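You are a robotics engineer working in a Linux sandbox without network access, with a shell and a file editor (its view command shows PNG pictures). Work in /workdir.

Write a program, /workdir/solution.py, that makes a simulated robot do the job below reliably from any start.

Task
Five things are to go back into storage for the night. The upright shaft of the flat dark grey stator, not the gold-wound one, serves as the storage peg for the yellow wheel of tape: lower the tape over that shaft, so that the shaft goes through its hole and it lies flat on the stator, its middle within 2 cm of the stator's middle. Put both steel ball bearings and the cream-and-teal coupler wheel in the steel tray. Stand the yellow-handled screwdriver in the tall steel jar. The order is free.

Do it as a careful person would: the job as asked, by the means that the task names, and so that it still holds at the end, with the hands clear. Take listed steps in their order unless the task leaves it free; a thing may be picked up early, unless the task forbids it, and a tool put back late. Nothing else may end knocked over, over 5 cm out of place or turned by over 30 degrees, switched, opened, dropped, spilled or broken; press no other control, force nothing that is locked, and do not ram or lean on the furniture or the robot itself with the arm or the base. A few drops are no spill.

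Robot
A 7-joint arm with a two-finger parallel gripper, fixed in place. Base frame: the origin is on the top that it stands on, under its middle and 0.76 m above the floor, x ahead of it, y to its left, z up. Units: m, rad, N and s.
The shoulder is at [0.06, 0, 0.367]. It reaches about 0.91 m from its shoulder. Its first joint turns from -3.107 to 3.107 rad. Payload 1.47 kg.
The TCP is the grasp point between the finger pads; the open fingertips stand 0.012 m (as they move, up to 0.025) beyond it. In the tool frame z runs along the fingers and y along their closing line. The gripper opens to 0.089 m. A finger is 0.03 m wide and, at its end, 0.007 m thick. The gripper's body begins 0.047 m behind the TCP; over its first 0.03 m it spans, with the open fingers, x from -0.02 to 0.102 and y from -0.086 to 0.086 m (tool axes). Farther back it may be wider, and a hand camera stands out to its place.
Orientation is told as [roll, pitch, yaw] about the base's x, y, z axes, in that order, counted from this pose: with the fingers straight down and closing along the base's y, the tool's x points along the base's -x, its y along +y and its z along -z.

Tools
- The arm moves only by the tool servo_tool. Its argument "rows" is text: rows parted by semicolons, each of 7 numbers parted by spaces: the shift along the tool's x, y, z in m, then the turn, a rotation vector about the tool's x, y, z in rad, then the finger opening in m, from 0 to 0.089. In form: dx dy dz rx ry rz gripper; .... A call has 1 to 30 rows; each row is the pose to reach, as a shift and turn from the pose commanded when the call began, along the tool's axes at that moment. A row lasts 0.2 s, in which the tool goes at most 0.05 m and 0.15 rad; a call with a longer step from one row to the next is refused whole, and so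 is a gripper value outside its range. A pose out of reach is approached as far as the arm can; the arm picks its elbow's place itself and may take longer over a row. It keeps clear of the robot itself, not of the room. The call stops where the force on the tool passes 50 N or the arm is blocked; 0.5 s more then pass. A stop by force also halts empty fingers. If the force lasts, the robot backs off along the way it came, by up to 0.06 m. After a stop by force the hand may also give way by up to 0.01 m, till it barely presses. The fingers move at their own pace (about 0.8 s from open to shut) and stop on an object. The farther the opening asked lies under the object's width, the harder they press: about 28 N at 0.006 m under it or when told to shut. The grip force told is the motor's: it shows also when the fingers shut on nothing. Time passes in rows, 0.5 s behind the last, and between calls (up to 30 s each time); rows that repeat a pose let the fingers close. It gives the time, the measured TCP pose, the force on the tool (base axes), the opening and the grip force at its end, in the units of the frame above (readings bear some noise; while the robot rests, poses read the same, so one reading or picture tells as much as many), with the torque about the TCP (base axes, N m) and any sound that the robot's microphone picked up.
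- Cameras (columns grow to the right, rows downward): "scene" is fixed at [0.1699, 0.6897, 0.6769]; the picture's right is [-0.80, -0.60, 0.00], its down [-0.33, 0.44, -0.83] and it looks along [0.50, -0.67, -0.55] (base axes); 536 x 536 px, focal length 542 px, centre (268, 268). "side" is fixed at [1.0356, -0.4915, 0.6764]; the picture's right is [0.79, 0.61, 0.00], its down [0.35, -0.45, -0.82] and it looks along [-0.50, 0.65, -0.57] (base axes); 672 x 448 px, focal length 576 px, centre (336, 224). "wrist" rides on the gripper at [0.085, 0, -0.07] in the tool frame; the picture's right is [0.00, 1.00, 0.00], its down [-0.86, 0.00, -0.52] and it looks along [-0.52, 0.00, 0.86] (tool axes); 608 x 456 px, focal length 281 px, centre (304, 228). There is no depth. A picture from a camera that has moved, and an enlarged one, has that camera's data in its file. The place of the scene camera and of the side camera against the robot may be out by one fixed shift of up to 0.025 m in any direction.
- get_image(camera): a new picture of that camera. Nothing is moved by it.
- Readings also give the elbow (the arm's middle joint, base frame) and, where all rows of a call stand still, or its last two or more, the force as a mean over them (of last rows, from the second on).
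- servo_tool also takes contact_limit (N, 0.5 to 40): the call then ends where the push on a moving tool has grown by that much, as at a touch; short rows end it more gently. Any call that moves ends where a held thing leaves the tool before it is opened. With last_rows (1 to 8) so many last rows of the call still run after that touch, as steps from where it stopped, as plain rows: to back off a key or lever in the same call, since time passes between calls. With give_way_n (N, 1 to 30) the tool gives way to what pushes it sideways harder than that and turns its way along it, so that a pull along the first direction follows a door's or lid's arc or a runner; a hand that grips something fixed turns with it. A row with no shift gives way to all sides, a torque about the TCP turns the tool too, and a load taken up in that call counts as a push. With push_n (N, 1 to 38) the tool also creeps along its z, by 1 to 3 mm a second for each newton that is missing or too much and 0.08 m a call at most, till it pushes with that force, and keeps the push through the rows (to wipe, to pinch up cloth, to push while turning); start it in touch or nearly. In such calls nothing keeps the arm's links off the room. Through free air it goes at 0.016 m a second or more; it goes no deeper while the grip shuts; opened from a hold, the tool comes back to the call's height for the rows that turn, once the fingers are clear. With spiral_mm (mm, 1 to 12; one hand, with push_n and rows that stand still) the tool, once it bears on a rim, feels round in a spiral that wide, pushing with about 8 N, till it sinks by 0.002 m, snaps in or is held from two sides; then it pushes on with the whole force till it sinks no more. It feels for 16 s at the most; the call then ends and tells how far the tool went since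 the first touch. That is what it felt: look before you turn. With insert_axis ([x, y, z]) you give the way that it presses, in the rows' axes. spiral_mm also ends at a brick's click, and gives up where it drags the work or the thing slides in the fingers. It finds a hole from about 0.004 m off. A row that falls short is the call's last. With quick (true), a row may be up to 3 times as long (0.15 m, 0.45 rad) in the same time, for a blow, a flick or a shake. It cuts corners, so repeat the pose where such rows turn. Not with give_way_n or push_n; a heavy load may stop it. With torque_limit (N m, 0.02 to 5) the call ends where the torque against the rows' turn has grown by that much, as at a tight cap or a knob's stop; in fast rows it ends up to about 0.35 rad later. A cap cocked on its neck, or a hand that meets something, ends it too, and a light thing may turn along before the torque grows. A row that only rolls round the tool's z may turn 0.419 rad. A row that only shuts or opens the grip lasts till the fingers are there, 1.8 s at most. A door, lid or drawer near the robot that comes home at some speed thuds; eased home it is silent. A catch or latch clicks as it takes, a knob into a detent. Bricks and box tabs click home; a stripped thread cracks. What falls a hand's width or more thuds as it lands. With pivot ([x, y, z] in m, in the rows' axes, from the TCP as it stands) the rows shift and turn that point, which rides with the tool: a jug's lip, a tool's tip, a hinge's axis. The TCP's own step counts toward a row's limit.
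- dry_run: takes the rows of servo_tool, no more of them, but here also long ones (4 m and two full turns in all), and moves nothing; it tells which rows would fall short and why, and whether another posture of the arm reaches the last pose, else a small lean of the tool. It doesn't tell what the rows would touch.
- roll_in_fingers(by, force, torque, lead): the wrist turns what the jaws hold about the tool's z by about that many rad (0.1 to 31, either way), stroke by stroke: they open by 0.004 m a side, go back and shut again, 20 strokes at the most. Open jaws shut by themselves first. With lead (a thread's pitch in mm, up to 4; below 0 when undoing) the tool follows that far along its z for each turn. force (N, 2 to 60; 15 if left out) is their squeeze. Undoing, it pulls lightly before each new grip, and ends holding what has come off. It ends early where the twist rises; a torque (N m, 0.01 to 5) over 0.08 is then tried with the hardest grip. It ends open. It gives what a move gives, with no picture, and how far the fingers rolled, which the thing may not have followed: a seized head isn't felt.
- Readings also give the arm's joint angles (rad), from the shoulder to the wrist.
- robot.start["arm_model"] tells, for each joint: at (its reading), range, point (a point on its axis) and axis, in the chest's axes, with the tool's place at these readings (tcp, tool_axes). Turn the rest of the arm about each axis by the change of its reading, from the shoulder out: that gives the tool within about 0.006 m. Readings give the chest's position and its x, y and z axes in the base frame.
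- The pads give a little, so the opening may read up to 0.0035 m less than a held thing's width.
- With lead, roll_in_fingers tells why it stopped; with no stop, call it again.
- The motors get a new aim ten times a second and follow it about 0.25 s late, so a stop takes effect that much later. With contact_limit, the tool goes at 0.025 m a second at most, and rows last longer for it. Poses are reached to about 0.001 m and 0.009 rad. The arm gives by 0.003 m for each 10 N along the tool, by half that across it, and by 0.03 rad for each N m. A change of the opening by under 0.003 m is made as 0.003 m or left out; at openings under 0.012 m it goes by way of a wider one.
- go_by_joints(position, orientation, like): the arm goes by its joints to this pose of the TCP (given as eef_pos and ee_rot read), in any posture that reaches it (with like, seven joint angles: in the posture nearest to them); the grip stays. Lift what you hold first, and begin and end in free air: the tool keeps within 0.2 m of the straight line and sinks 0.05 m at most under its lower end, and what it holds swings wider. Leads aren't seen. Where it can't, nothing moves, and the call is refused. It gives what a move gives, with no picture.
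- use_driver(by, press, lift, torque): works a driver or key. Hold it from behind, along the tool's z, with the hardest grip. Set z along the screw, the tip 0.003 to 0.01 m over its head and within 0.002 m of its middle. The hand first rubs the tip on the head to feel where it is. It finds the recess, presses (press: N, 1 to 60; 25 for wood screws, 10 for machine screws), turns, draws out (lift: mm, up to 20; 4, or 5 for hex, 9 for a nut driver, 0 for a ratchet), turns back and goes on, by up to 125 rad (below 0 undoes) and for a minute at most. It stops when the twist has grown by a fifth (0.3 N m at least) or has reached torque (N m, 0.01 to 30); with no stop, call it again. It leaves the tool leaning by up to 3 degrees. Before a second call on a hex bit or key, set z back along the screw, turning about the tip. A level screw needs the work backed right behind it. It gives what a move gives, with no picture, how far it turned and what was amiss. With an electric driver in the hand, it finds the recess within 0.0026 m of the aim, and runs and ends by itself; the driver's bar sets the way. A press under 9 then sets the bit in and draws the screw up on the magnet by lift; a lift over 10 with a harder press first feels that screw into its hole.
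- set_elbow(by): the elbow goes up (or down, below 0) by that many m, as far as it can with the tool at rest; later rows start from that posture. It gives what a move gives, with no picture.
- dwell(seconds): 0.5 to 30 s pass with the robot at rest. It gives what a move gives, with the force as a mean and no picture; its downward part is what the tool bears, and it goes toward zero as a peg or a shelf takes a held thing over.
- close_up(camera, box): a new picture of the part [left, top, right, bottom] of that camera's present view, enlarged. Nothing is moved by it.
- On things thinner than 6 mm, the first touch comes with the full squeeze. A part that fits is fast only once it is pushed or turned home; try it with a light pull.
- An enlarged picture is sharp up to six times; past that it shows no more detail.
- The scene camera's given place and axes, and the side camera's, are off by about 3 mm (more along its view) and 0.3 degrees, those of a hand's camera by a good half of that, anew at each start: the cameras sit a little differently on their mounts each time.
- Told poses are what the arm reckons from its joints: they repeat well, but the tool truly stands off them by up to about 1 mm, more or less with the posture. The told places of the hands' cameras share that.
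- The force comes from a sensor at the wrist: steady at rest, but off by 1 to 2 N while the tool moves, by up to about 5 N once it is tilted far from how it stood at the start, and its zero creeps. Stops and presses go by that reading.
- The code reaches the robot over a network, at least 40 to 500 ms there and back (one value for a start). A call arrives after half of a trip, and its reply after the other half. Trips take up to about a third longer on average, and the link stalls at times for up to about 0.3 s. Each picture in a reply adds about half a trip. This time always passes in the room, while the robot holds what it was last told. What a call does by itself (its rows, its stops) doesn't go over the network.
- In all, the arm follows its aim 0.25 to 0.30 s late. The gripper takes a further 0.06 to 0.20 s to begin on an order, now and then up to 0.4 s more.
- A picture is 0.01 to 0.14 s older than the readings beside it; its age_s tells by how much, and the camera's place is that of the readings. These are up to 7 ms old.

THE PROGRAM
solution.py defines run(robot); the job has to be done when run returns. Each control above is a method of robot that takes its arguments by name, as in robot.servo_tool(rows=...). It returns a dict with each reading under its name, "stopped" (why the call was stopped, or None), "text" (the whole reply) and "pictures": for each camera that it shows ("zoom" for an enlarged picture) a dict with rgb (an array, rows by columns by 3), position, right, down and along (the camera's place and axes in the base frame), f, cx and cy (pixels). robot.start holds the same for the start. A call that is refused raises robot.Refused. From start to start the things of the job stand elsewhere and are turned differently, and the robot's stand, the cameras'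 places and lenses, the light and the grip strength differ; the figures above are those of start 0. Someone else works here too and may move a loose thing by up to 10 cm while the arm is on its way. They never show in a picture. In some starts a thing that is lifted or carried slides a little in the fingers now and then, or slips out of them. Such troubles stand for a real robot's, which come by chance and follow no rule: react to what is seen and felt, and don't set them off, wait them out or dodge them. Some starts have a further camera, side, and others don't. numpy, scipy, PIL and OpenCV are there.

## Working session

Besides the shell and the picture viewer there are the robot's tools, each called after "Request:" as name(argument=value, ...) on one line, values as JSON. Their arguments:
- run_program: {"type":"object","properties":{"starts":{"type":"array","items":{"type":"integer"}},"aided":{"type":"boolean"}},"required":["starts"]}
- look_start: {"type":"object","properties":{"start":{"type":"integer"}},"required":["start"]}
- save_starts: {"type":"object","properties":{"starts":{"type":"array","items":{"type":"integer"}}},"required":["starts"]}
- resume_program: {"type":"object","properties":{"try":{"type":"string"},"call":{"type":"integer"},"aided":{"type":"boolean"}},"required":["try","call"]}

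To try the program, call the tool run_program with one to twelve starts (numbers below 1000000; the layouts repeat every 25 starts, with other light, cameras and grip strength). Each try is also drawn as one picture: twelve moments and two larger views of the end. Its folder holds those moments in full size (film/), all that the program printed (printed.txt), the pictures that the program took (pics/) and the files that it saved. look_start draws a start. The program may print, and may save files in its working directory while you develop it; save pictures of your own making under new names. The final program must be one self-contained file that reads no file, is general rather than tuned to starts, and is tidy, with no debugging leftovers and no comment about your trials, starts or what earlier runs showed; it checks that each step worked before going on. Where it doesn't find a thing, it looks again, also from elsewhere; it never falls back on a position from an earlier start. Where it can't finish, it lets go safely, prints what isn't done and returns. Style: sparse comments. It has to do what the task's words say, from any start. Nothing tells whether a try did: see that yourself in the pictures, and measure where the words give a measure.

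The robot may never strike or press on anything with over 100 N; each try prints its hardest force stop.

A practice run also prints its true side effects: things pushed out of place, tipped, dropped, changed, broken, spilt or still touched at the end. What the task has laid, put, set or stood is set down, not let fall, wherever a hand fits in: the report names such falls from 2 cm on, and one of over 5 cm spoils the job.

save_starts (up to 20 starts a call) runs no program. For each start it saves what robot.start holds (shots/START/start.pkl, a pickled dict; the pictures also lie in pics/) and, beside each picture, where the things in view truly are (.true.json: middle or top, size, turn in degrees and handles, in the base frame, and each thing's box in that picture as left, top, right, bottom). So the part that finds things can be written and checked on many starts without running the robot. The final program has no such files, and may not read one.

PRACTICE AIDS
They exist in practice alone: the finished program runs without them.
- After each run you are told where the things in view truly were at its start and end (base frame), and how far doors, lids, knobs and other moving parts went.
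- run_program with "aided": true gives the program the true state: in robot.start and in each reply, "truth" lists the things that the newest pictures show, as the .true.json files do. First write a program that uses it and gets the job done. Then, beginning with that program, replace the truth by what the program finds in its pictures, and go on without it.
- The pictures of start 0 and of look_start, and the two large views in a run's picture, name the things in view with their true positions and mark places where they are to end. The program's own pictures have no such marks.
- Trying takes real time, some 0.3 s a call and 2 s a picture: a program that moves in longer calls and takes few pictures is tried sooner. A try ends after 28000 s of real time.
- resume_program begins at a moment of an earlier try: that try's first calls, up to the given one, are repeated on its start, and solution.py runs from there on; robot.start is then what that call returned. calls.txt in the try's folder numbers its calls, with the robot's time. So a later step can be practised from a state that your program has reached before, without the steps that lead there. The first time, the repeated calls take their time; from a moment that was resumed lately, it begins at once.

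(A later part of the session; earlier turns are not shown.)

Request:
run_program(starts=[64,65,66,67,68,69,70,71,72,73,74,75])

```text
start 64: the program ran to its end; ended at 206 s after 103 calls; force stops 0; side effects: none; picture: runs/023_start64/film.png
truly, at the start (base frame, m): insulating tape roll middle [0.613, 0.08, 0.009], turned 21.0 degrees; half-stripped stator middle [0.54, 0.284, 0.013], turned 8.0 degrees; ball bearing middle [0.582, 0.158, 0.005], turned 169.0 degrees; steel parts tray middle [0.77, -0.01, 0.018], turned 90.0 degrees; ball bearing middle [0.29, 0.151, 0.005], turned 55.0 degrees; mixer coupler middle [0.529, -0.085, 0.013], turned -81.0 degrees; yellow screwdriver middle [0.383, 0.036, 0.008], turned 70.0 degrees; steel mixer jar middle [0.761, 0.154, 0.062], turned 108.0 degrees; blue pipe stand middle [0.735, 0.338, 0.048], turned 0.0 degrees; 130 mm rewound stator middle [0.334, 0.58, 0.338], turned 0.0 degrees; 130 mm burnt stator middle [0.334, 0.58, 0.312], turned 46.0 degrees; 130 mm old stator middle [0.333, 0.581, 0.287], turned 10.0 degrees; 130 mm old stator middle [0.333, 0.58, 0.262], turned -133.0 degrees; 110 mm eight-pole stator middle [0.198, 0.563, 0.289], turned 0.0 degrees; split pin packet middle [0.45, 0.574, 0.278], turned 20.0 degrees; 130 mm burnt stator middle [0.332, 0.58, 0.237], turned 94.0 degrees
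truly, at the end (base frame, m): insulating tape roll middle [0.542, 0.284, 0.034], turned 20.0 degrees; half-stripped stator middle [0.54, 0.284, 0.013], turned 8.0 degrees; ball bearing middle [0.718, -0.009, 0.009], turned 168.0 degrees; steel parts tray middle [0.77, -0.01, 0.018], turned 90.0 degrees; ball bearing middle [0.782, -0.009, 0.009], turned 54.0 degrees; mixer coupler middle [0.825, -0.029, 0.017], turned -87.0 degrees; yellow screwdriver middle [0.758, 0.112, 0.113], turned 107.0 degrees; steel mixer jar middle [0.762, 0.154, 0.062], turned 108.0 degrees; blue pipe stand middle [0.735, 0.338, 0.048], turned 0.0 degrees; 128 mm rewound stator middle [0.735, 0.344, 0.131], turned 0.0 degrees; rotor shell middle [0.735, 0.344, 0.12], turned 0.0 degrees; stator shaft middle [0.54, 0.284, 0.046], slid to -0.0 (shut 0.0, open 0.01); marker cap middle [0.648, 0.291, 0.006], turned -45.0 degrees; corrugated card pad middle [0.806, 0.246, 0.001], turned 0.0 degrees; test probe middle [0.416, 0.168, 0.003], turned 90.0 degrees; test probe middle [0.423, 0.188, 0.003], turned 90.0 degrees
truly, parts that move: stator shaft slides from 0 (shut) to 10 (open) mm: 0 at the start, 0 to 0 on the way, -0 at the end; blue motor shaft turns from 0 (shut) to 360 (open) degrees: -0 at the start, -0 to -0 on the way, -0 at the end

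start 65: the program ran to its end; ended at 232 s after 119 calls; force stops 0; side effects: none; picture: runs/023_start65/film.png
truly, at the start (base frame, m): insulating tape roll middle [0.718, 0.069, 0.009], turned 76.0 degrees; half-stripped stator middle [0.594, 0.182, 0.013], turned 180.0 degrees; ball bearing middle [0.733, 0.18, 0.005], turned 78.0 degrees; steel parts tray middle [0.82, -0.06, 0.018], turned 90.0 degrees; ball bearing middle [0.624, -0.017, 0.005], turned 113.0 degrees; mixer coupler middle [0.611, -0.108, 0.013], turned 109.0 degrees; yellow screwdriver middle [0.433, -0.014, 0.008], turned 70.0 degrees; steel mixer jar middle [0.886, 0.096, 0.061], turned -98.0 degrees; blue pipe stand middle [0.785, 0.288, 0.048], turned 0.0 degrees; test lead middle [0.41, 0.238, 0.028]; test lead middle [0.419, 0.248, 0.03]; sound bar power key middle [0.323, 0.291, 0.05], slid to -0.0 (shut 0.0, open 0.002); test probe middle [0.466, 0.118, 0.003], turned 90.0 degrees; charging cable middle [0.244, 0.206, 0.029]; test probe middle [0.473, 0.138, 0.003], turned 90.0 degrees; charging cable plug middle [0.187, 0.219, 0.055], turned -17.0 degrees
truly, at the end (base frame, m): insulating tape roll middle [0.595, 0.182, 0.034], turned 78.0 degrees; half-stripped stator middle [0.594, 0.182, 0.013], turned 180.0 degrees; ball bearing middle [0.81, -0.07, 0.009], turned 30.0 degrees; steel parts tray middle [0.82, -0.06, 0.018], turned 90.0 degrees; ball bearing middle [0.757, -0.032, 0.009], turned 112.0 degrees; mixer coupler middle [0.877, -0.058, 0.017], turned 108.0 degrees; yellow screwdriver middle [0.876, 0.057, 0.112], turned 91.0 degrees; steel mixer jar middle [0.886, 0.096, 0.061], turned -98.0 degrees; blue pipe stand middle [0.785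, 0.288, 0.048], turned 0.0 degrees; stator shaft middle [0.594, 0.182, 0.046], slid to 0.0 (shut 0.0, open 0.01); test probe middle [0.466, 0.118, 0.003], turned 90.0 degrees; test probe middle [0.473, 0.138, 0.003], turned 90.0 degrees; test lead middle [0.41, 0.238, 0.028]; test lead middle [0.419, 0.248, 0.03]; slot paper offcut middle [0.341, 0.218, 0.0], its own corners [[0.33, 0.198, 0.0], [0.362, 0.226, 0.0], [0.351, 0.238, 0.0], [0.32, 0.21, 0.0]], 100% lying open; sound bar power key middle [0.323, 0.291, 0.05], slid to -0.0 (shut 0.0, open 0.002)
truly, parts that move: sound bar power key slides from 0 (shut) to 2 (open) mm: -0 at the start, -0 to -0 on the way, -0 at the end; stator shaft slides from 0 (shut) to 10 (open) mm: 0 at the start, 0 to 0 on the way, 0 at the end; blue motor shaft turns from 0 (shut) to 360 (open) degrees: -0 at the start, -0 to -0 on the way, -0 at the end
Setback with the coupler: it is not in the fingers.

start 66: the program ran to its end; ended at 243 s after 124 calls; force stops 0; side effects: none; picture: runs/023_start66/film.png
truly, at the start (base frame, m): insulating tape roll middle [0.742, 0.149, 0.009], turned -60.0 degrees; half-stripped stator middle [0.49, 0.284, 0.013], turned 8.0 degrees; ball bearing middle [0.608, 0.162, 0.005], turned -62.0 degrees; steel parts tray middle [0.719, -0.021, 0.018], turned 84.0 degrees; ball bearing middle [0.273, 0.199, 0.005], turned 57.0 degrees; mixer coupler middle [0.528, -0.025, 0.013], turned 100.0 degrees; yellow screwdriver middle [0.333, 0.036, 0.008], turned 70.0 degrees; steel mixer jar middle [0.854, 0.193, 0.061], turned -2.0 degrees; blue pipe stand middle [0.685, 0.338, 0.048], turned 0.0 degrees
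truly, at the end (base frame, m): insulating tape roll middle [0.49, 0.284, 0.034], turned -48.0 degrees; half-stripped stator middle [0.49, 0.284, 0.013], turned 8.0 degrees; ball bearing middle [0.666, -0.014, 0.009], turned -61.0 degrees; steel parts tray middle [0.719, -0.021, 0.018], turned 84.0 degrees; ball bearing middle [0.727, -0.046, 0.009], turned 62.0 degrees; mixer coupler middle [0.756, 0.008, 0.017], turned 44.0 degrees; yellow screwdriver middle [0.855, 0.153, 0.114], turned 93.0 degrees; steel mixer jar middle [0.854, 0.193, 0.061], turned -2.0 degrees; blue pipe stand middle [0.685, 0.338, 0.048], turned 0.0 degrees; 128 mm rewound stator middle [0.685, 0.344, 0.131], turned 0.0 degrees; rotor shell middle [0.685, 0.344, 0.12], turned 0.0 degrees; blue motor shaft middle [0.549, 0.415, 0.077], turned to -0.0 degrees (shut 0.0, open 360.0); stator shaft middle [0.49, 0.284, 0.046], slid to 0.0 (shut 0.0, open 0.01); 124 mm rewound stator middle [0.415, 0.576, 0.263], turned 0.0 degrees; brown motor shaft middle [0.666, 0.535, 0.08], turned to -0.0 degrees (shut 0.0, open 360.0); split pin packet middle [0.4, 0.574, 0.278], turned 20.0 degrees
truly, parts that move: stator shaft slides from 0 (shut) to 10 (open) mm: 0 at the start, 0 to 0 on the way, 0 at the end; blue motor shaft turns from 0 (shut) to 360 (open) degrees: -0 at the start, -0 to -0 on the way, -0 at the end; brown motor shaft turns from 0 (shut) to 360 (open) degrees: -0 at the start, -0 to -0 on the way, -0 at the end; sound bar power key slides from 0 (shut) to 2 (open) mm: -0 at the start, -0 to -0 on the way, -0 at the end
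Setback with the tape: the fingers met something on their way down.

start 67: the program ran to its end; ended at 331 s after 142 calls; force stops 0; side effects: none; picture: runs/023_start67/film.png
truly, at the start (base frame, m): insulating tape roll middle [0.593, -0.075, 0.009], turned -16.0 degrees; half-stripped stator middle [0.54, 0.234, 0.013], turned 8.0 degrees; ball bearing middle [0.509, 0.097, 0.005], turned 121.0 degrees; steel parts tray middle [0.77, -0.06, 0.018], turned 90.0 degrees; ball bearing middle [0.668, 0.116, 0.005], turned 76.0 degrees; mixer coupler middle [0.603, 0.0, 0.013], turned -82.0 degrees; yellow screwdriver middle [0.383, -0.014, 0.008], turned 70.0 degrees; steel mixer jar middle [0.878, 0.108, 0.061], turned 35.0 degrees; blue pipe stand middle [0.735, 0.288, 0.048], turned 0.0 degrees
truly, at the end (base frame, m): insulating tape roll middle [0.542, 0.235, 0.034], turned -14.0 degrees; half-stripped stator middle [0.54, 0.234, 0.013], turned 8.0 degrees; ball bearing middle [0.717, -0.055, 0.009], turned 120.0 degrees; steel parts tray middle [0.77, -0.06, 0.018], turned 90.0 degrees; ball bearing middle [0.782, -0.082, 0.009], turned 110.0 degrees; mixer coupler middle [0.77, -0.027, 0.017], turned -46.0 degrees; yellow screwdriver middle [0.869, 0.068, 0.113], turned 122.0 degrees; steel mixer jar middle [0.878, 0.108, 0.061], turned 35.0 degrees; blue pipe stand middle [0.735, 0.288, 0.048], turned 0.0 degrees; 128 mm rewound stator middle [0.735, 0.294, 0.131], turned 0.0 degrees; rotor shell middle [0.735, 0.294, 0.12], turned 0.0 degrees; blue motor shaft middle [0.599, 0.365, 0.077], turned to -0.0 degrees (shut 0.0, open 360.0); 124 mm rewound stator middle [0.465, 0.526, 0.263], turned 0.0 degrees; stator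 shaft middle [0.54, 0.234, 0.046], slid to 0.0 (shut 0.0, open 0.01); split pin packet middle [0.45, 0.524, 0.278], turned 20.0 degrees; 124 mm burnt stator middle [0.464, 0.526, 0.237], turned -17.0 degrees
truly, parts that move: stator shaft slides from 0 (shut) to 10 (open) mm: 0 at the start, 0 to 0 on the way, 0 at the end; blue motor shaft turns from 0 (shut) to 360 (open) degrees: -0 at the start, -0 to -0 on the way, -0 at the end
Setback with a ball bearing: it is not in the fingers.
Setback with the screwdriver: stopped in row 6: the held thing left the tool; the commanded pose is now the measured one.

start 68: the program ran to its end; ended at 207 s after 103 calls; force stops 0; side effects: none; picture: runs/023_start68/film.png
truly, at the start (base frame, m): insulating tape roll middle [0.514, 0.093, 0.009], turned 90.0 degrees; half-stripped stator middle [0.49, 0.284, 0.013], turned 8.0 degrees; ball bearing middle [0.482, 0.169, 0.005], turned -169.0 degrees; steel parts tray middle [0.732, -0.025, 0.018], turned 98.0 degrees; ball bearing middle [0.441, -0.086, 0.005], turned 5.0 degrees; mixer coupler middle [0.562, -0.074, 0.013], turned 121.0 degrees; yellow screwdriver middle [0.333, 0.036, 0.008], turned 70.0 degrees; steel mixer jar middle [0.853, 0.151, 0.061], turned 90.0 degrees; blue pipe stand middle [0.762, 0.353, 0.049], turned 167.0 degrees; stator shaft middle [0.49, 0.284, 0.046], slid to 0.0 (shut 0.0, open 0.01); test bulb middle [0.41, 0.464, 0.1], turned 12.0 degrees; split pin packet middle [0.4, 0.574, 0.278], turned 20.0 degrees; 124 mm rewound stator middle [0.415, 0.576, 0.263], turned 0.0 degrees; blue motor shaft middle [0.549, 0.415, 0.077], turned to -0.0 degrees (shut 0.0, open 360.0); 124 mm burnt stator middle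 [0.414, 0.576, 0.237], turned -17.0 degrees; test lead middle [0.319, 0.298, 0.03]
truly, at the end (base frame, m): insulating tape roll middle [0.491, 0.285, 0.034], turned 93.0 degrees; half-stripped stator middle [0.49, 0.284, 0.013], turned 8.0 degrees; ball bearing middle [0.724, -0.051, 0.009], turned -166.0 degrees; steel parts tray middle [0.732, -0.025, 0.018], turned 98.0 degrees; ball bearing middle [0.68, -0.005, 0.009], turned 0.0 degrees; mixer coupler middle [0.776, 0.001, 0.017], turned 164.0 degrees; yellow screwdriver middle [0.847, 0.112, 0.112], turned 120.0 degrees; steel mixer jar middle [0.853, 0.151, 0.061], turned 90.0 degrees; blue pipe stand middle [0.762, 0.353, 0.049], turned 167.0 degrees; stator shaft middle [0.49, 0.284, 0.046], slid to 0.0 (shut 0.0, open 0.01); test probe middle [0.366, 0.168, 0.003], turned 90.0 degrees; test probe middle [0.373, 0.188, 0.003], turned 90.0 degrees; test lead middle [0.319, 0.298, 0.03]; test lead middle [0.31, 0.288, 0.028]; marker cap middle [0.598, 0.291, 0.006], turned -45.0 degrees; blue motor shaft middle [0.549, 0.415, 0.077], turned to -0.0 degrees (shut 0.0, open 360.0)
truly, parts that move: stator shaft slides from 0 (shut) to 10 (open) mm: 0 at the start, 0 to 0 on the way, 0 at the end; blue motor shaft turns from 0 (shut) to 360 (open) degrees: -0 at the start, -0 to -0 on the way, -0 at the end

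start 69: the program ran to its end; ended at 275 s after 120 calls; force stops 0; side effects: none; picture: runs/023_start69/film.png
truly, at the start (base frame, m): insulating tape roll middle [0.629, 0.11, 0.009], turned 91.0 degrees; half-stripped stator middle [0.49, 0.284, 0.013], turned 8.0 degrees; ball bearing middle [0.557, 0.104, 0.005], turned -48.0 degrees; steel parts tray middle [0.731, -0.021, 0.018], turned 88.0 degrees; ball bearing middle [0.278, 0.188, 0.005], turned -55.0 degrees; mixer coupler middle [0.542, -0.003, 0.013], turned -66.0 degrees; yellow screwdriver middle [0.333, 0.036, 0.008], turned 70.0 degrees; steel mixer jar middle [0.818, 0.146, 0.061], turned -175.0 degrees; blue pipe stand middle [0.685, 0.338, 0.048], turned 0.0 degrees; test probe middle [0.366, 0.168, 0.003], turned 90.0 degrees; test probe middle [0.373, 0.188, 0.003], turned 90.0 degrees; stator shaft middle [0.49, 0.284, 0.046], slid to 0.0 (shut 0.0, open 0.01)
truly, at the end (base frame, m): insulating tape roll middle [0.492, 0.284, 0.034], turned 90.0 degrees; half-stripped stator middle [0.49, 0.284, 0.013], turned 8.0 degrees; ball bearing middle [0.652, -0.059, 0.009], turned -46.0 degrees; steel parts tray middle [0.731, -0.021, 0.018], turned 88.0 degrees; ball bearing middle [0.758, 0.001, 0.009], turned -43.0 degrees; mixer coupler middle [0.698, 0.0, 0.017], turned -17.0 degrees; yellow screwdriver middle [0.809, 0.105, 0.113], turned 51.0 degrees; steel mixer jar middle [0.818, 0.146, 0.061], turned -175.0 degrees; blue pipe stand middle [0.685, 0.338, 0.048], turned 0.0 degrees; 128 mm rewound stator middle [0.685, 0.344, 0.131], turned 0.0 degrees; rotor shell middle [0.685, 0.344, 0.12], turned 0.0 degrees; stator shaft middle [0.49, 0.284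, 0.046], slid to -0.0 (shut 0.0, open 0.01); marker cap middle [0.598, 0.291, 0.006], turned -45.0 degrees; corrugated card pad middle [0.756, 0.246, 0.002], turned 0.0 degrees; blue motor shaft middle [0.549, 0.415, 0.077], turned to -0.0 degrees (shut 0.0, open 360.0); test probe middle [0.373, 0.188, 0.003], turned 90.0 degrees
truly, parts that move: stator shaft slides from 0 (shut) to 10 (open) mm: 0 at the start, 0 to 0 on the way, -0 at the end; blue motor shaft turns from 0 (shut) to 360 (open) degrees: -0 at the start, -0 to -0 on the way, -0 at the end; brown motor shaft turns from 0 (shut) to 360 (open) degrees: -0 at the start, -0 to -0 on the way, -0 at the end
Setback with a ball bearing: stopped in row 12: the held thing left the tool; the commanded pose is now the measured one.

start 70: the program ran to its end; ended at 259 s after 132 calls; force stops 0; side effects: none; picture: runs/023_start70/film.png
truly, at the start (base frame, m): insulating tape roll middle [0.649, 0.177, 0.009], turned 37.0 degrees; half-stripped stator middle [0.49, 0.284, 0.013], turned 8.0 degrees; ball bearing middle [0.453, 0.16, 0.005], turned 61.0 degrees; steel parts tray middle [0.72, -0.01, 0.018], turned 90.0 degrees; ball bearing middle [0.517, 0.076, 0.005], turned -158.0 degrees; mixer coupler middle [0.533, -0.08, 0.013], turned -57.0 degrees; yellow screwdriver middle [0.333, 0.036, 0.008], turned 70.0 degrees; steel mixer jar middle [0.854, 0.173, 0.061], turned -152.0 degrees; blue pipe stand middle [0.685, 0.338, 0.048], turned 0.0 degrees; 130 mm rewound stator middle [0.284, 0.58, 0.338], turned 0.0 degrees; 130 mm burnt stator middle [0.284, 0.58, 0.312], turned 46.0 degrees; 130 mm old stator middle [0.283, 0.581, 0.287], turned 10.0 degrees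; 130 mm old stator middle [0.283, 0.58, 0.262], turned -133.0 degrees; 130 mm burnt stator middle [0.282, 0.58, 0.237], turned 94.0 degrees; split pin packet middle [0.4, 0.574, 0.278], turned 20.0 degrees; 110 mm eight-pole stator middle [0.148, 0.563, 0.289], turned 0.0 degrees
truly, at the end (base frame, m): insulating tape roll middle [0.491, 0.288, 0.034], turned 55.0 degrees; half-stripped stator middle [0.49, 0.284, 0.013], turned 8.0 degrees; ball bearing middle [0.652, 0.01, 0.009], turned 58.0 degrees; steel parts tray middle [0.72, -0.01, 0.018], turned 90.0 degrees; ball bearing middle [0.731, -0.003, 0.009], turned -152.0 degrees; mixer coupler middle [0.683, -0.035, 0.017], turned 16.0 degrees; yellow screwdriver middle [0.851, 0.134, 0.113], turned 92.0 degrees; steel mixer jar middle [0.854, 0.174, 0.061], turned -152.0 degrees; blue pipe stand middle [0.685, 0.338, 0.048], turned 0.0 degrees; stator shaft middle [0.49, 0.284, 0.046], slid to 0.0 (shut 0.0, open 0.01); test probe middle [0.366, 0.168, 0.003], turned 90.0 degrees; test probe middle [0.373, 0.188, 0.003], turned 90.0 degrees; 128 mm rewound stator middle [0.685, 0.344, 0.131], turned 0.0 degrees; rotor shell middle [0.685, 0.344, 0.12], turned 0.0 degrees; test lead middle [0.319, 0.298, 0.03]; test lead middle [0.31, 0.288, 0.028]
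truly, parts that move: stator shaft slides from 0 (shut) to 10 (open) mm: 0 at the start, 0 to 0 on the way, 0 at the end; blue motor shaft turns from 0 (shut) to 360 (open) degrees: -0 at the start, -0 to -0 on the way, -0 at the end
Setback with a ball bearing: stopped in row 2: the held thing left the tool; the commanded pose is now the measured one.
Setback with a ball bearing: it is not in the fingers.

start 71: the program ran to its end; ended at 239 s after 107 calls; force stops 0; side effects: none; picture: runs/023_start71/film.png
truly, at the start (base frame, m): insulating tape roll middle [0.612, 0.11, 0.009], turned 153.0 degrees; half-stripped stator middle [0.59, 0.284, 0.013], turned 8.0 degrees; ball bearing middle [0.6, -0.007, 0.005], turned 168.0 degrees; steel parts tray middle [0.82, -0.01, 0.018], turned 90.0 degrees; ball bearing middle [0.772, 0.173, 0.005], turned 79.0 degrees; mixer coupler middle [0.65, -0.089, 0.013], turned 171.0 degrees; yellow screwdriver middle [0.433, 0.036, 0.008], turned 70.0 degrees; steel mixer jar middle [0.915, 0.142, 0.061], turned 91.0 degrees; blue pipe stand middle [0.822, 0.355, 0.048], turned 89.0 degrees; 130 mm rewound stator middle [0.384, 0.58, 0.338], turned 0.0 degrees; 130 mm burnt stator middle [0.384, 0.58, 0.312], turned 46.0 degrees; 130 mm old stator middle [0.383, 0.581, 0.287], turned 10.0 degrees; 130 mm old stator middle [0.383, 0.58, 0.262], turned -133.0 degrees; 110 mm eight-pole stator middle [0.248, 0.563, 0.289], turned 0.0 degrees; 130 mm burnt stator middle [0.382, 0.58, 0.237], turned 94.0 degrees; 110 mm old stator middle [0.248, 0.562, 0.262], turned 29.0 degrees
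truly, at the end (base frame, m): insulating tape roll middle [0.59, 0.285, 0.034], turned 153.0 degrees; half-stripped stator middle [0.59, 0.284, 0.013], turned 8.0 degrees; ball bearing middle [0.755, -0.009, 0.009], turned 168.0 degrees; steel parts tray middle [0.82, -0.01, 0.018], turned 90.0 degrees; ball bearing middle [0.821, 0.017, 0.009], turned 73.0 degrees; mixer coupler middle [0.865, -0.03, 0.017], turned 155.0 degrees; yellow screwdriver middle [0.911, 0.103, 0.112], turned 85.0 degrees; steel mixer jar middle [0.915, 0.142, 0.061], turned 91.0 degrees; blue pipe stand middle [0.822, 0.355, 0.048], turned 89.0 degrees; 128 mm rewound stator middle [0.816, 0.355, 0.131], turned 89.0 degrees; blue motor shaft middle [0.649, 0.415, 0.077], turned to -0.0 degrees (shut 0.0, open 360.0); rotor shell middle [0.816, 0.355, 0.12], turned 89.0 degrees; 124 mm rewound stator middle [0.515, 0.576, 0.263], turned 0.0 degrees; split pin packet middle [0.5, 0.574, 0.278], turned 20.0 degrees; stator shaft middle [0.59, 0.284, 0.046], slid to 0.0 (shut 0.0, open 0.01); test bulb middle [0.51, 0.464, 0.1], turned 12.0 degrees
truly, parts that move: stator shaft slides from 0 (shut) to 10 (open) mm: 0 at the start, 0 to 0 on the way, 0 at the end; sound bar power key slides from 0 (shut) to 2 (open) mm: -0 at the start, -0 to -0 on the way, -0 at the end; blue motor shaft turns from 0 (shut) to 360 (open) degrees: -0 at the start, -0 to -0 on the way, -0 at the end

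start 72: the program ran to its end; ended at 225 s after 113 calls; force stops 0; side effects: none; picture: runs/023_start72/film.png
truly, at the start (base frame, m): insulating tape roll middle [0.619, 0.205, 0.009], turned -91.0 degrees; half-stripped stator middle [0.49, 0.284, 0.013], turned 8.0 degrees; ball bearing middle [0.549, 0.002, 0.005], turned -102.0 degrees; steel parts tray middle [0.72, -0.01, 0.018], turned 90.0 degrees; ball bearing middle [0.43, 0.11, 0.005], turned 0.0 degrees; mixer coupler middle [0.655, 0.115, 0.013], turned 101.0 degrees; yellow screwdriver middle [0.333, 0.036, 0.008], turned 70.0 degrees; steel mixer jar middle [0.849, 0.156, 0.061], turned -104.0 degrees; blue pipe stand middle [0.685, 0.338, 0.048], turned 0.0 degrees
truly, at the end (base frame, m): insulating tape roll middle [0.491, 0.286, 0.034], turned -91.0 degrees; half-stripped stator middle [0.49, 0.284, 0.013], turned 8.0 degrees; ball bearing middle [0.666, 0.005, 0.009], turned -104.0 degrees; steel parts tray middle [0.72, -0.01, 0.018], turned 90.0 degrees; ball bearing middle [0.717, -0.031, 0.009], turned -1.0 degrees; mixer coupler middle [0.763, 0.011, 0.017], turned 110.0 degrees; yellow screwdriver middle [0.839, 0.115, 0.113], turned 49.0 degrees; steel mixer jar middle [0.849, 0.156, 0.061], turned -104.0 degrees; blue pipe stand middle [0.685, 0.338, 0.048], turned 0.0 degrees; 128 mm rewound stator middle [0.685, 0.344, 0.131], turned 0.0 degrees; rotor shell middle [0.685, 0.344, 0.12], turned 0.0 degrees; blue motor shaft middle [0.549, 0.415, 0.077], turned to -0.0 degrees (shut 0.0, open 360.0); 124 mm rewound stator middle [0.415, 0.576, 0.263], turned 0.0 degrees; split pin packet middle [0.4, 0.574, 0.278], turned 20.0 degrees; stator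 shaft middle [0.49, 0.284, 0.046], slid to 0.0 (shut 0.0, open 0.01); brown motor shaft middle [0.666, 0.535, 0.08], turned to -0.0 degrees (shut 0.0, open 360.0)
truly, parts that move: stator shaft slides from 0 (shut) to 10 (open) mm: 0 at the start, 0 to 0 on the way, 0 at the end; blue motor shaft turns from 0 (shut) to 360 (open) degrees: -0 at the start, -0 to -0 on the way, -0 at the end; brown motor shaft turns from 0 (shut) to 360 (open) degrees: -0 at the start, -0 to -0 on the way, -0 at the end

start 73: the program ran to its end; ended at 203 s after 101 calls; force stops 0; side effects: none; picture: runs/023_start73/film.png
truly, at the start (base frame, m): insulating tape roll middle [0.682, 0.128, 0.009], turned 166.0 degrees; half-stripped stator middle [0.54, 0.284, 0.013], turned 8.0 degrees; ball bearing middle [0.509, 0.141, 0.005], turned -175.0 degrees; steel parts tray middle [0.77, -0.01, 0.018], turned 90.0 degrees; ball bearing middle [0.282, 0.136, 0.005], turned -156.0 degrees; mixer coupler middle [0.595, 0.018, 0.013], turned 101.0 degrees; yellow screwdriver middle [0.383, 0.036, 0.008], turned 70.0 degrees; steel mixer jar middle [0.869, 0.15, 0.061], turned 169.0 degrees; blue pipe stand middle [0.735, 0.338, 0.048], turned 0.0 degrees; test probe middle [0.416, 0.168, 0.003], turned 90.0 degrees; test probe middle [0.423, 0.188, 0.003], turned 90.0 degrees; stator shaft middle [0.54, 0.284, 0.046], slid to 0.0 (shut 0.0, open 0.01); test lead middle [0.36, 0.288, 0.028]; test lead middle [0.369, 0.298, 0.03]; slot paper offcut middle [0.291, 0.268, 0.0], its own corners [[0.28, 0.248, 0.0], [0.312, 0.276, 0.0], [0.301, 0.288, 0.0], [0.27, 0.26, 0.0]], 100% lying open; slot paper offcut middle [0.253, 0.271, 0.0], its own corners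 [[0.239, 0.257, 0.0], [0.273, 0.268, 0.0], [0.268, 0.285, 0.0], [0.233, 0.274, 0.0]], 100% lying open
truly, at the end (base frame, m): insulating tape roll middle [0.542, 0.284, 0.034], turned 163.0 degrees; half-stripped stator middle [0.54, 0.284, 0.013], turned 8.0 degrees; ball bearing middle [0.717, 0.002, 0.009], turned -176.0 degrees; steel parts tray middle [0.77, -0.01, 0.018], turned 90.0 degrees; ball bearing middle [0.758, -0.049, 0.009], turned -106.0 degrees; mixer coupler middle [0.784, 0.009, 0.017], turned 148.0 degrees; yellow screwdriver middle [0.867, 0.11, 0.113], turned 88.0 degrees; steel mixer jar middle [0.869, 0.15, 0.061], turned 169.0 degrees; blue pipe stand middle [0.735, 0.338, 0.048], turned 0.0 degrees; test probe middle [0.416, 0.168, 0.003], turned 90.0 degrees; test probe middle [0.423, 0.188, 0.003], turned 90.0 degrees; stator shaft middle [0.54, 0.284, 0.046], slid to 0.0 (shut 0.0, open 0.01); test lead middle [0.36, 0.288, 0.028]; test lead middle [0.369, 0.298, 0.03]; 128 mm rewound stator middle [0.735, 0.344, 0.131], turned 0.0 degrees; slot paper offcut middle [0.291, 0.268, 0.0], its own corners [[0.28, 0.248, 0.0], [0.312, 0.276, 0.0], [0.301, 0.288, 0.0], [0.27, 0.26, 0.0]], 100% lying open
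truly, parts that move: stator shaft slides from 0 (shut) to 10 (open) mm: 0 at the start, 0 to 0 on the way, 0 at the end; blue motor shaft turns from 0 (shut) to 360 (open) degrees: -0 at the start, -0 to -0 on the way, -0 at the end; brown motor shaft turns from 0 (shut) to 360 (open) degrees: -0 at the start, -0 to -0 on the way, -0 at the end

start 74: the program ran to its end; ended at 268 s after 123 calls; force stops 0; side effects: none; picture: runs/023_start74/film.png
truly, at the start (base frame, m): insulating tape roll middle [0.736, 0.126, 0.009], turned -46.0 degrees; half-stripped stator middle [0.59, 0.284, 0.013], turned 8.0 degrees; ball bearing middle [0.65, 0.019, 0.005], turned 2.0 degrees; steel parts tray middle [0.82, -0.01, 0.018], turned 90.0 degrees; ball bearing middle [0.662, 0.163, 0.005], turned 49.0 degrees; mixer coupler middle [0.621, -0.05, 0.013], turned 26.0 degrees; yellow screwdriver middle [0.433, 0.036, 0.008], turned 70.0 degrees; steel mixer jar middle [0.84, 0.148, 0.062], turned 0.0 degrees; blue pipe stand middle [0.832, 0.353, 0.049], turned 93.0 degrees; 130 mm rewound stator middle [0.384, 0.58, 0.338], turned 0.0 degrees; 130 mm burnt stator middle [0.384, 0.58, 0.312], turned 46.0 degrees; 130 mm old stator middle [0.383, 0.581, 0.287], turned 10.0 degrees; 130 mm old stator middle [0.383, 0.58, 0.262], turned -133.0 degrees; 110 mm eight-pole stator middle [0.248, 0.563, 0.289], turned 0.0 degrees; 130 mm burnt stator middle [0.382, 0.58, 0.237], turned 94.0 degrees; 110 mm old stator middle [0.248, 0.562, 0.262], turned 29.0 degrees
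truly, at the end (base frame, m): insulating tape roll middle [0.59, 0.285, 0.034], turned -41.0 degrees; half-stripped stator middle [0.59, 0.284, 0.013], turned 8.0 degrees; ball bearing middle [0.755, 0.016, 0.009], turned -10.0 degrees; steel parts tray middle [0.82, -0.01, 0.018], turned 90.0 degrees; ball bearing middle [0.781, -0.034, 0.009], turned 49.0 degrees; mixer coupler middle [0.847, 0.002, 0.017], turned 24.0 degrees; yellow screwdriver middle [0.835, 0.106, 0.114], turned -28.0 degrees; steel mixer jar middle [0.84, 0.148, 0.062], turned 0.0 degrees; blue pipe stand middle [0.832, 0.353, 0.049], turned 93.0 degrees; 128 mm rewound stator middle [0.825, 0.353, 0.132], turned 93.0 degrees; blue motor shaft middle [0.649, 0.415, 0.077], turned to -0.0 degrees (shut 0.0, open 360.0); rotor shell middle [0.825, 0.353, 0.121], turned 93.0 degrees; stator shaft middle [0.59, 0.284, 0.046], slid to -0.0 (shut 0.0, open 0.01); 124 mm rewound stator middle [0.515, 0.576, 0.263], turned 0.0 degrees; split pin packet middle [0.5, 0.574, 0.278], turned 20.0 degrees; test bulb middle [0.51, 0.464, 0.1], turned 12.0 degrees
truly, parts that move: stator shaft slides from 0 (shut) to 10 (open) mm: 0 at the start, 0 to 0 on the way, -0 at the end; sound bar power key slides from 0 (shut) to 2 (open) mm: -0 at the start, -0 to -0 on the way, -0 at the end; blue motor shaft turns from 0 (shut) to 360 (open) degrees: -0 at the start, -0 to -0 on the way, -0 at the end
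Setback with the screwdriver: stopped in row 6: the held thing left the tool; the commanded pose is now the measured one.

start 75: the program ran to its end; ended at 195 s after 101 calls; force stops 0; side effects: none; picture: runs/023_start75/film.png
truly, at the start (base frame, m): insulating tape roll middle [0.717, 0.129, 0.009], turned -71.0 degrees; half-stripped stator middle [0.54, 0.284, 0.013], turned 8.0 degrees; ball bearing middle [0.569, 0.166, 0.005], turned -114.0 degrees; steel parts tray middle [0.77, -0.01, 0.018], turned 90.0 degrees; ball bearing middle [0.405, 0.128, 0.005], turned -16.0 degrees; mixer coupler middle [0.61, 0.09, 0.013], turned -118.0 degrees; yellow screwdriver middle [0.383, 0.036, 0.008], turned 70.0 degrees; steel mixer jar middle [0.903, 0.18, 0.061], turned 6.0 degrees; blue pipe stand middle [0.735, 0.338, 0.048], turned 0.0 degrees
truly, at the end (base frame, m): insulating tape roll middle [0.54, 0.285, 0.034], turned -75.0 degrees; half-stripped stator middle [0.54, 0.284, 0.013], turned 8.0 degrees; ball bearing middle [0.757, 0.017, 0.009], turned -114.0 degrees; steel parts tray middle [0.77, -0.01, 0.018], turned 90.0 degrees; ball bearing middle [0.717, -0.033, 0.009], turned -17.0 degrees; mixer coupler middle [0.813, -0.029, 0.017], turned -115.0 degrees; yellow screwdriver middle [0.897, 0.139, 0.113], turned 81.0 degrees; steel mixer jar middle [0.903, 0.18, 0.061], turned 6.0 degrees; blue pipe stand middle [0.735, 0.338, 0.048], turned 0.0 degrees; 128 mm rewound stator middle [0.735, 0.344, 0.131], turned 0.0 degrees; rotor shell middle [0.735, 0.344, 0.12], turned 0.0 degrees; blue motor shaft middle [0.599, 0.415, 0.077], turned to -0.0 degrees (shut 0.0, open 360.0); stator shaft middle [0.54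, 0.284, 0.046], slid to 0.0 (shut 0.0, open 0.01); 124 mm rewound stator middle [0.465, 0.576, 0.263], turned 0.0 degrees; split pin packet middle [0.45, 0.574, 0.278], turned 20.0 degrees; 124 mm burnt stator middle [0.464, 0.576, 0.237], turned -17.0 degrees
truly, parts that move: stator shaft slides from 0 (shut) to 10 (open) mm: 0 at the start, 0 to 0 on the way, 0 at the end; blue motor shaft turns from 0 (shut) to 360 (open) degrees: -0 at the start, -0 to -0 on the way, -0 at the end; brown motor shaft turns from 0 (shut) to 360 (open) degrees: -0 at the start, -0 to -0 on the way, -0 at the end
```

```bash
cd /workdir; ls runs/023_start64/film | tail -4; python3 - <<'EOF'
import cv2,glob,numpy as np
ims=[]
for s in range(64,76):
    f=sorted(glob.glob(f'runs/023_start{s}/film/*'))
    f=[x for x in f if x.endswith(('png','jpg'))]
    im=cv2.imread(f[11] if len(f)>11 else f[-1]); h,w=im.shape[:2]; k=400/max(h,w)
    im=cv2.resize(im,None,fx=k,fy=k,interpolation=cv2.INTER_AREA); c=np.zeros((400,400,3),np.uint8); c[:im.shape[0],:im.shape[1]]=im[:400,:400]
    cv2.putText(c,str(s),(4,18),0,0.6,(0,255,255),2); ims.append(c)
cv2.imwrite('v/a.png',np.vstack([np.hstack(ims[i:i+4]) for i in (0,4,8)]))
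EOF
cat runs/023_start69/calls.txt | sed -n 12,24p | cut -c1-160
```

```text
08_143s.png
09_159s.png
10_192s.png
11_206s.png
12 46.4 s servo_tool
13 49.9 s servo_tool
14 51.4 s servo_tool
15 52.8 s servo_tool
16 55.6 s servo_tool
17 56.0 s get_image
18 59.8 s servo_tool
19 61.3 s servo_tool
20 62.8 s servo_tool
21 66.1 s servo_tool
22 66.5 s get_image
23 69.4 s servo_tool
24 69.8 s get_image
```

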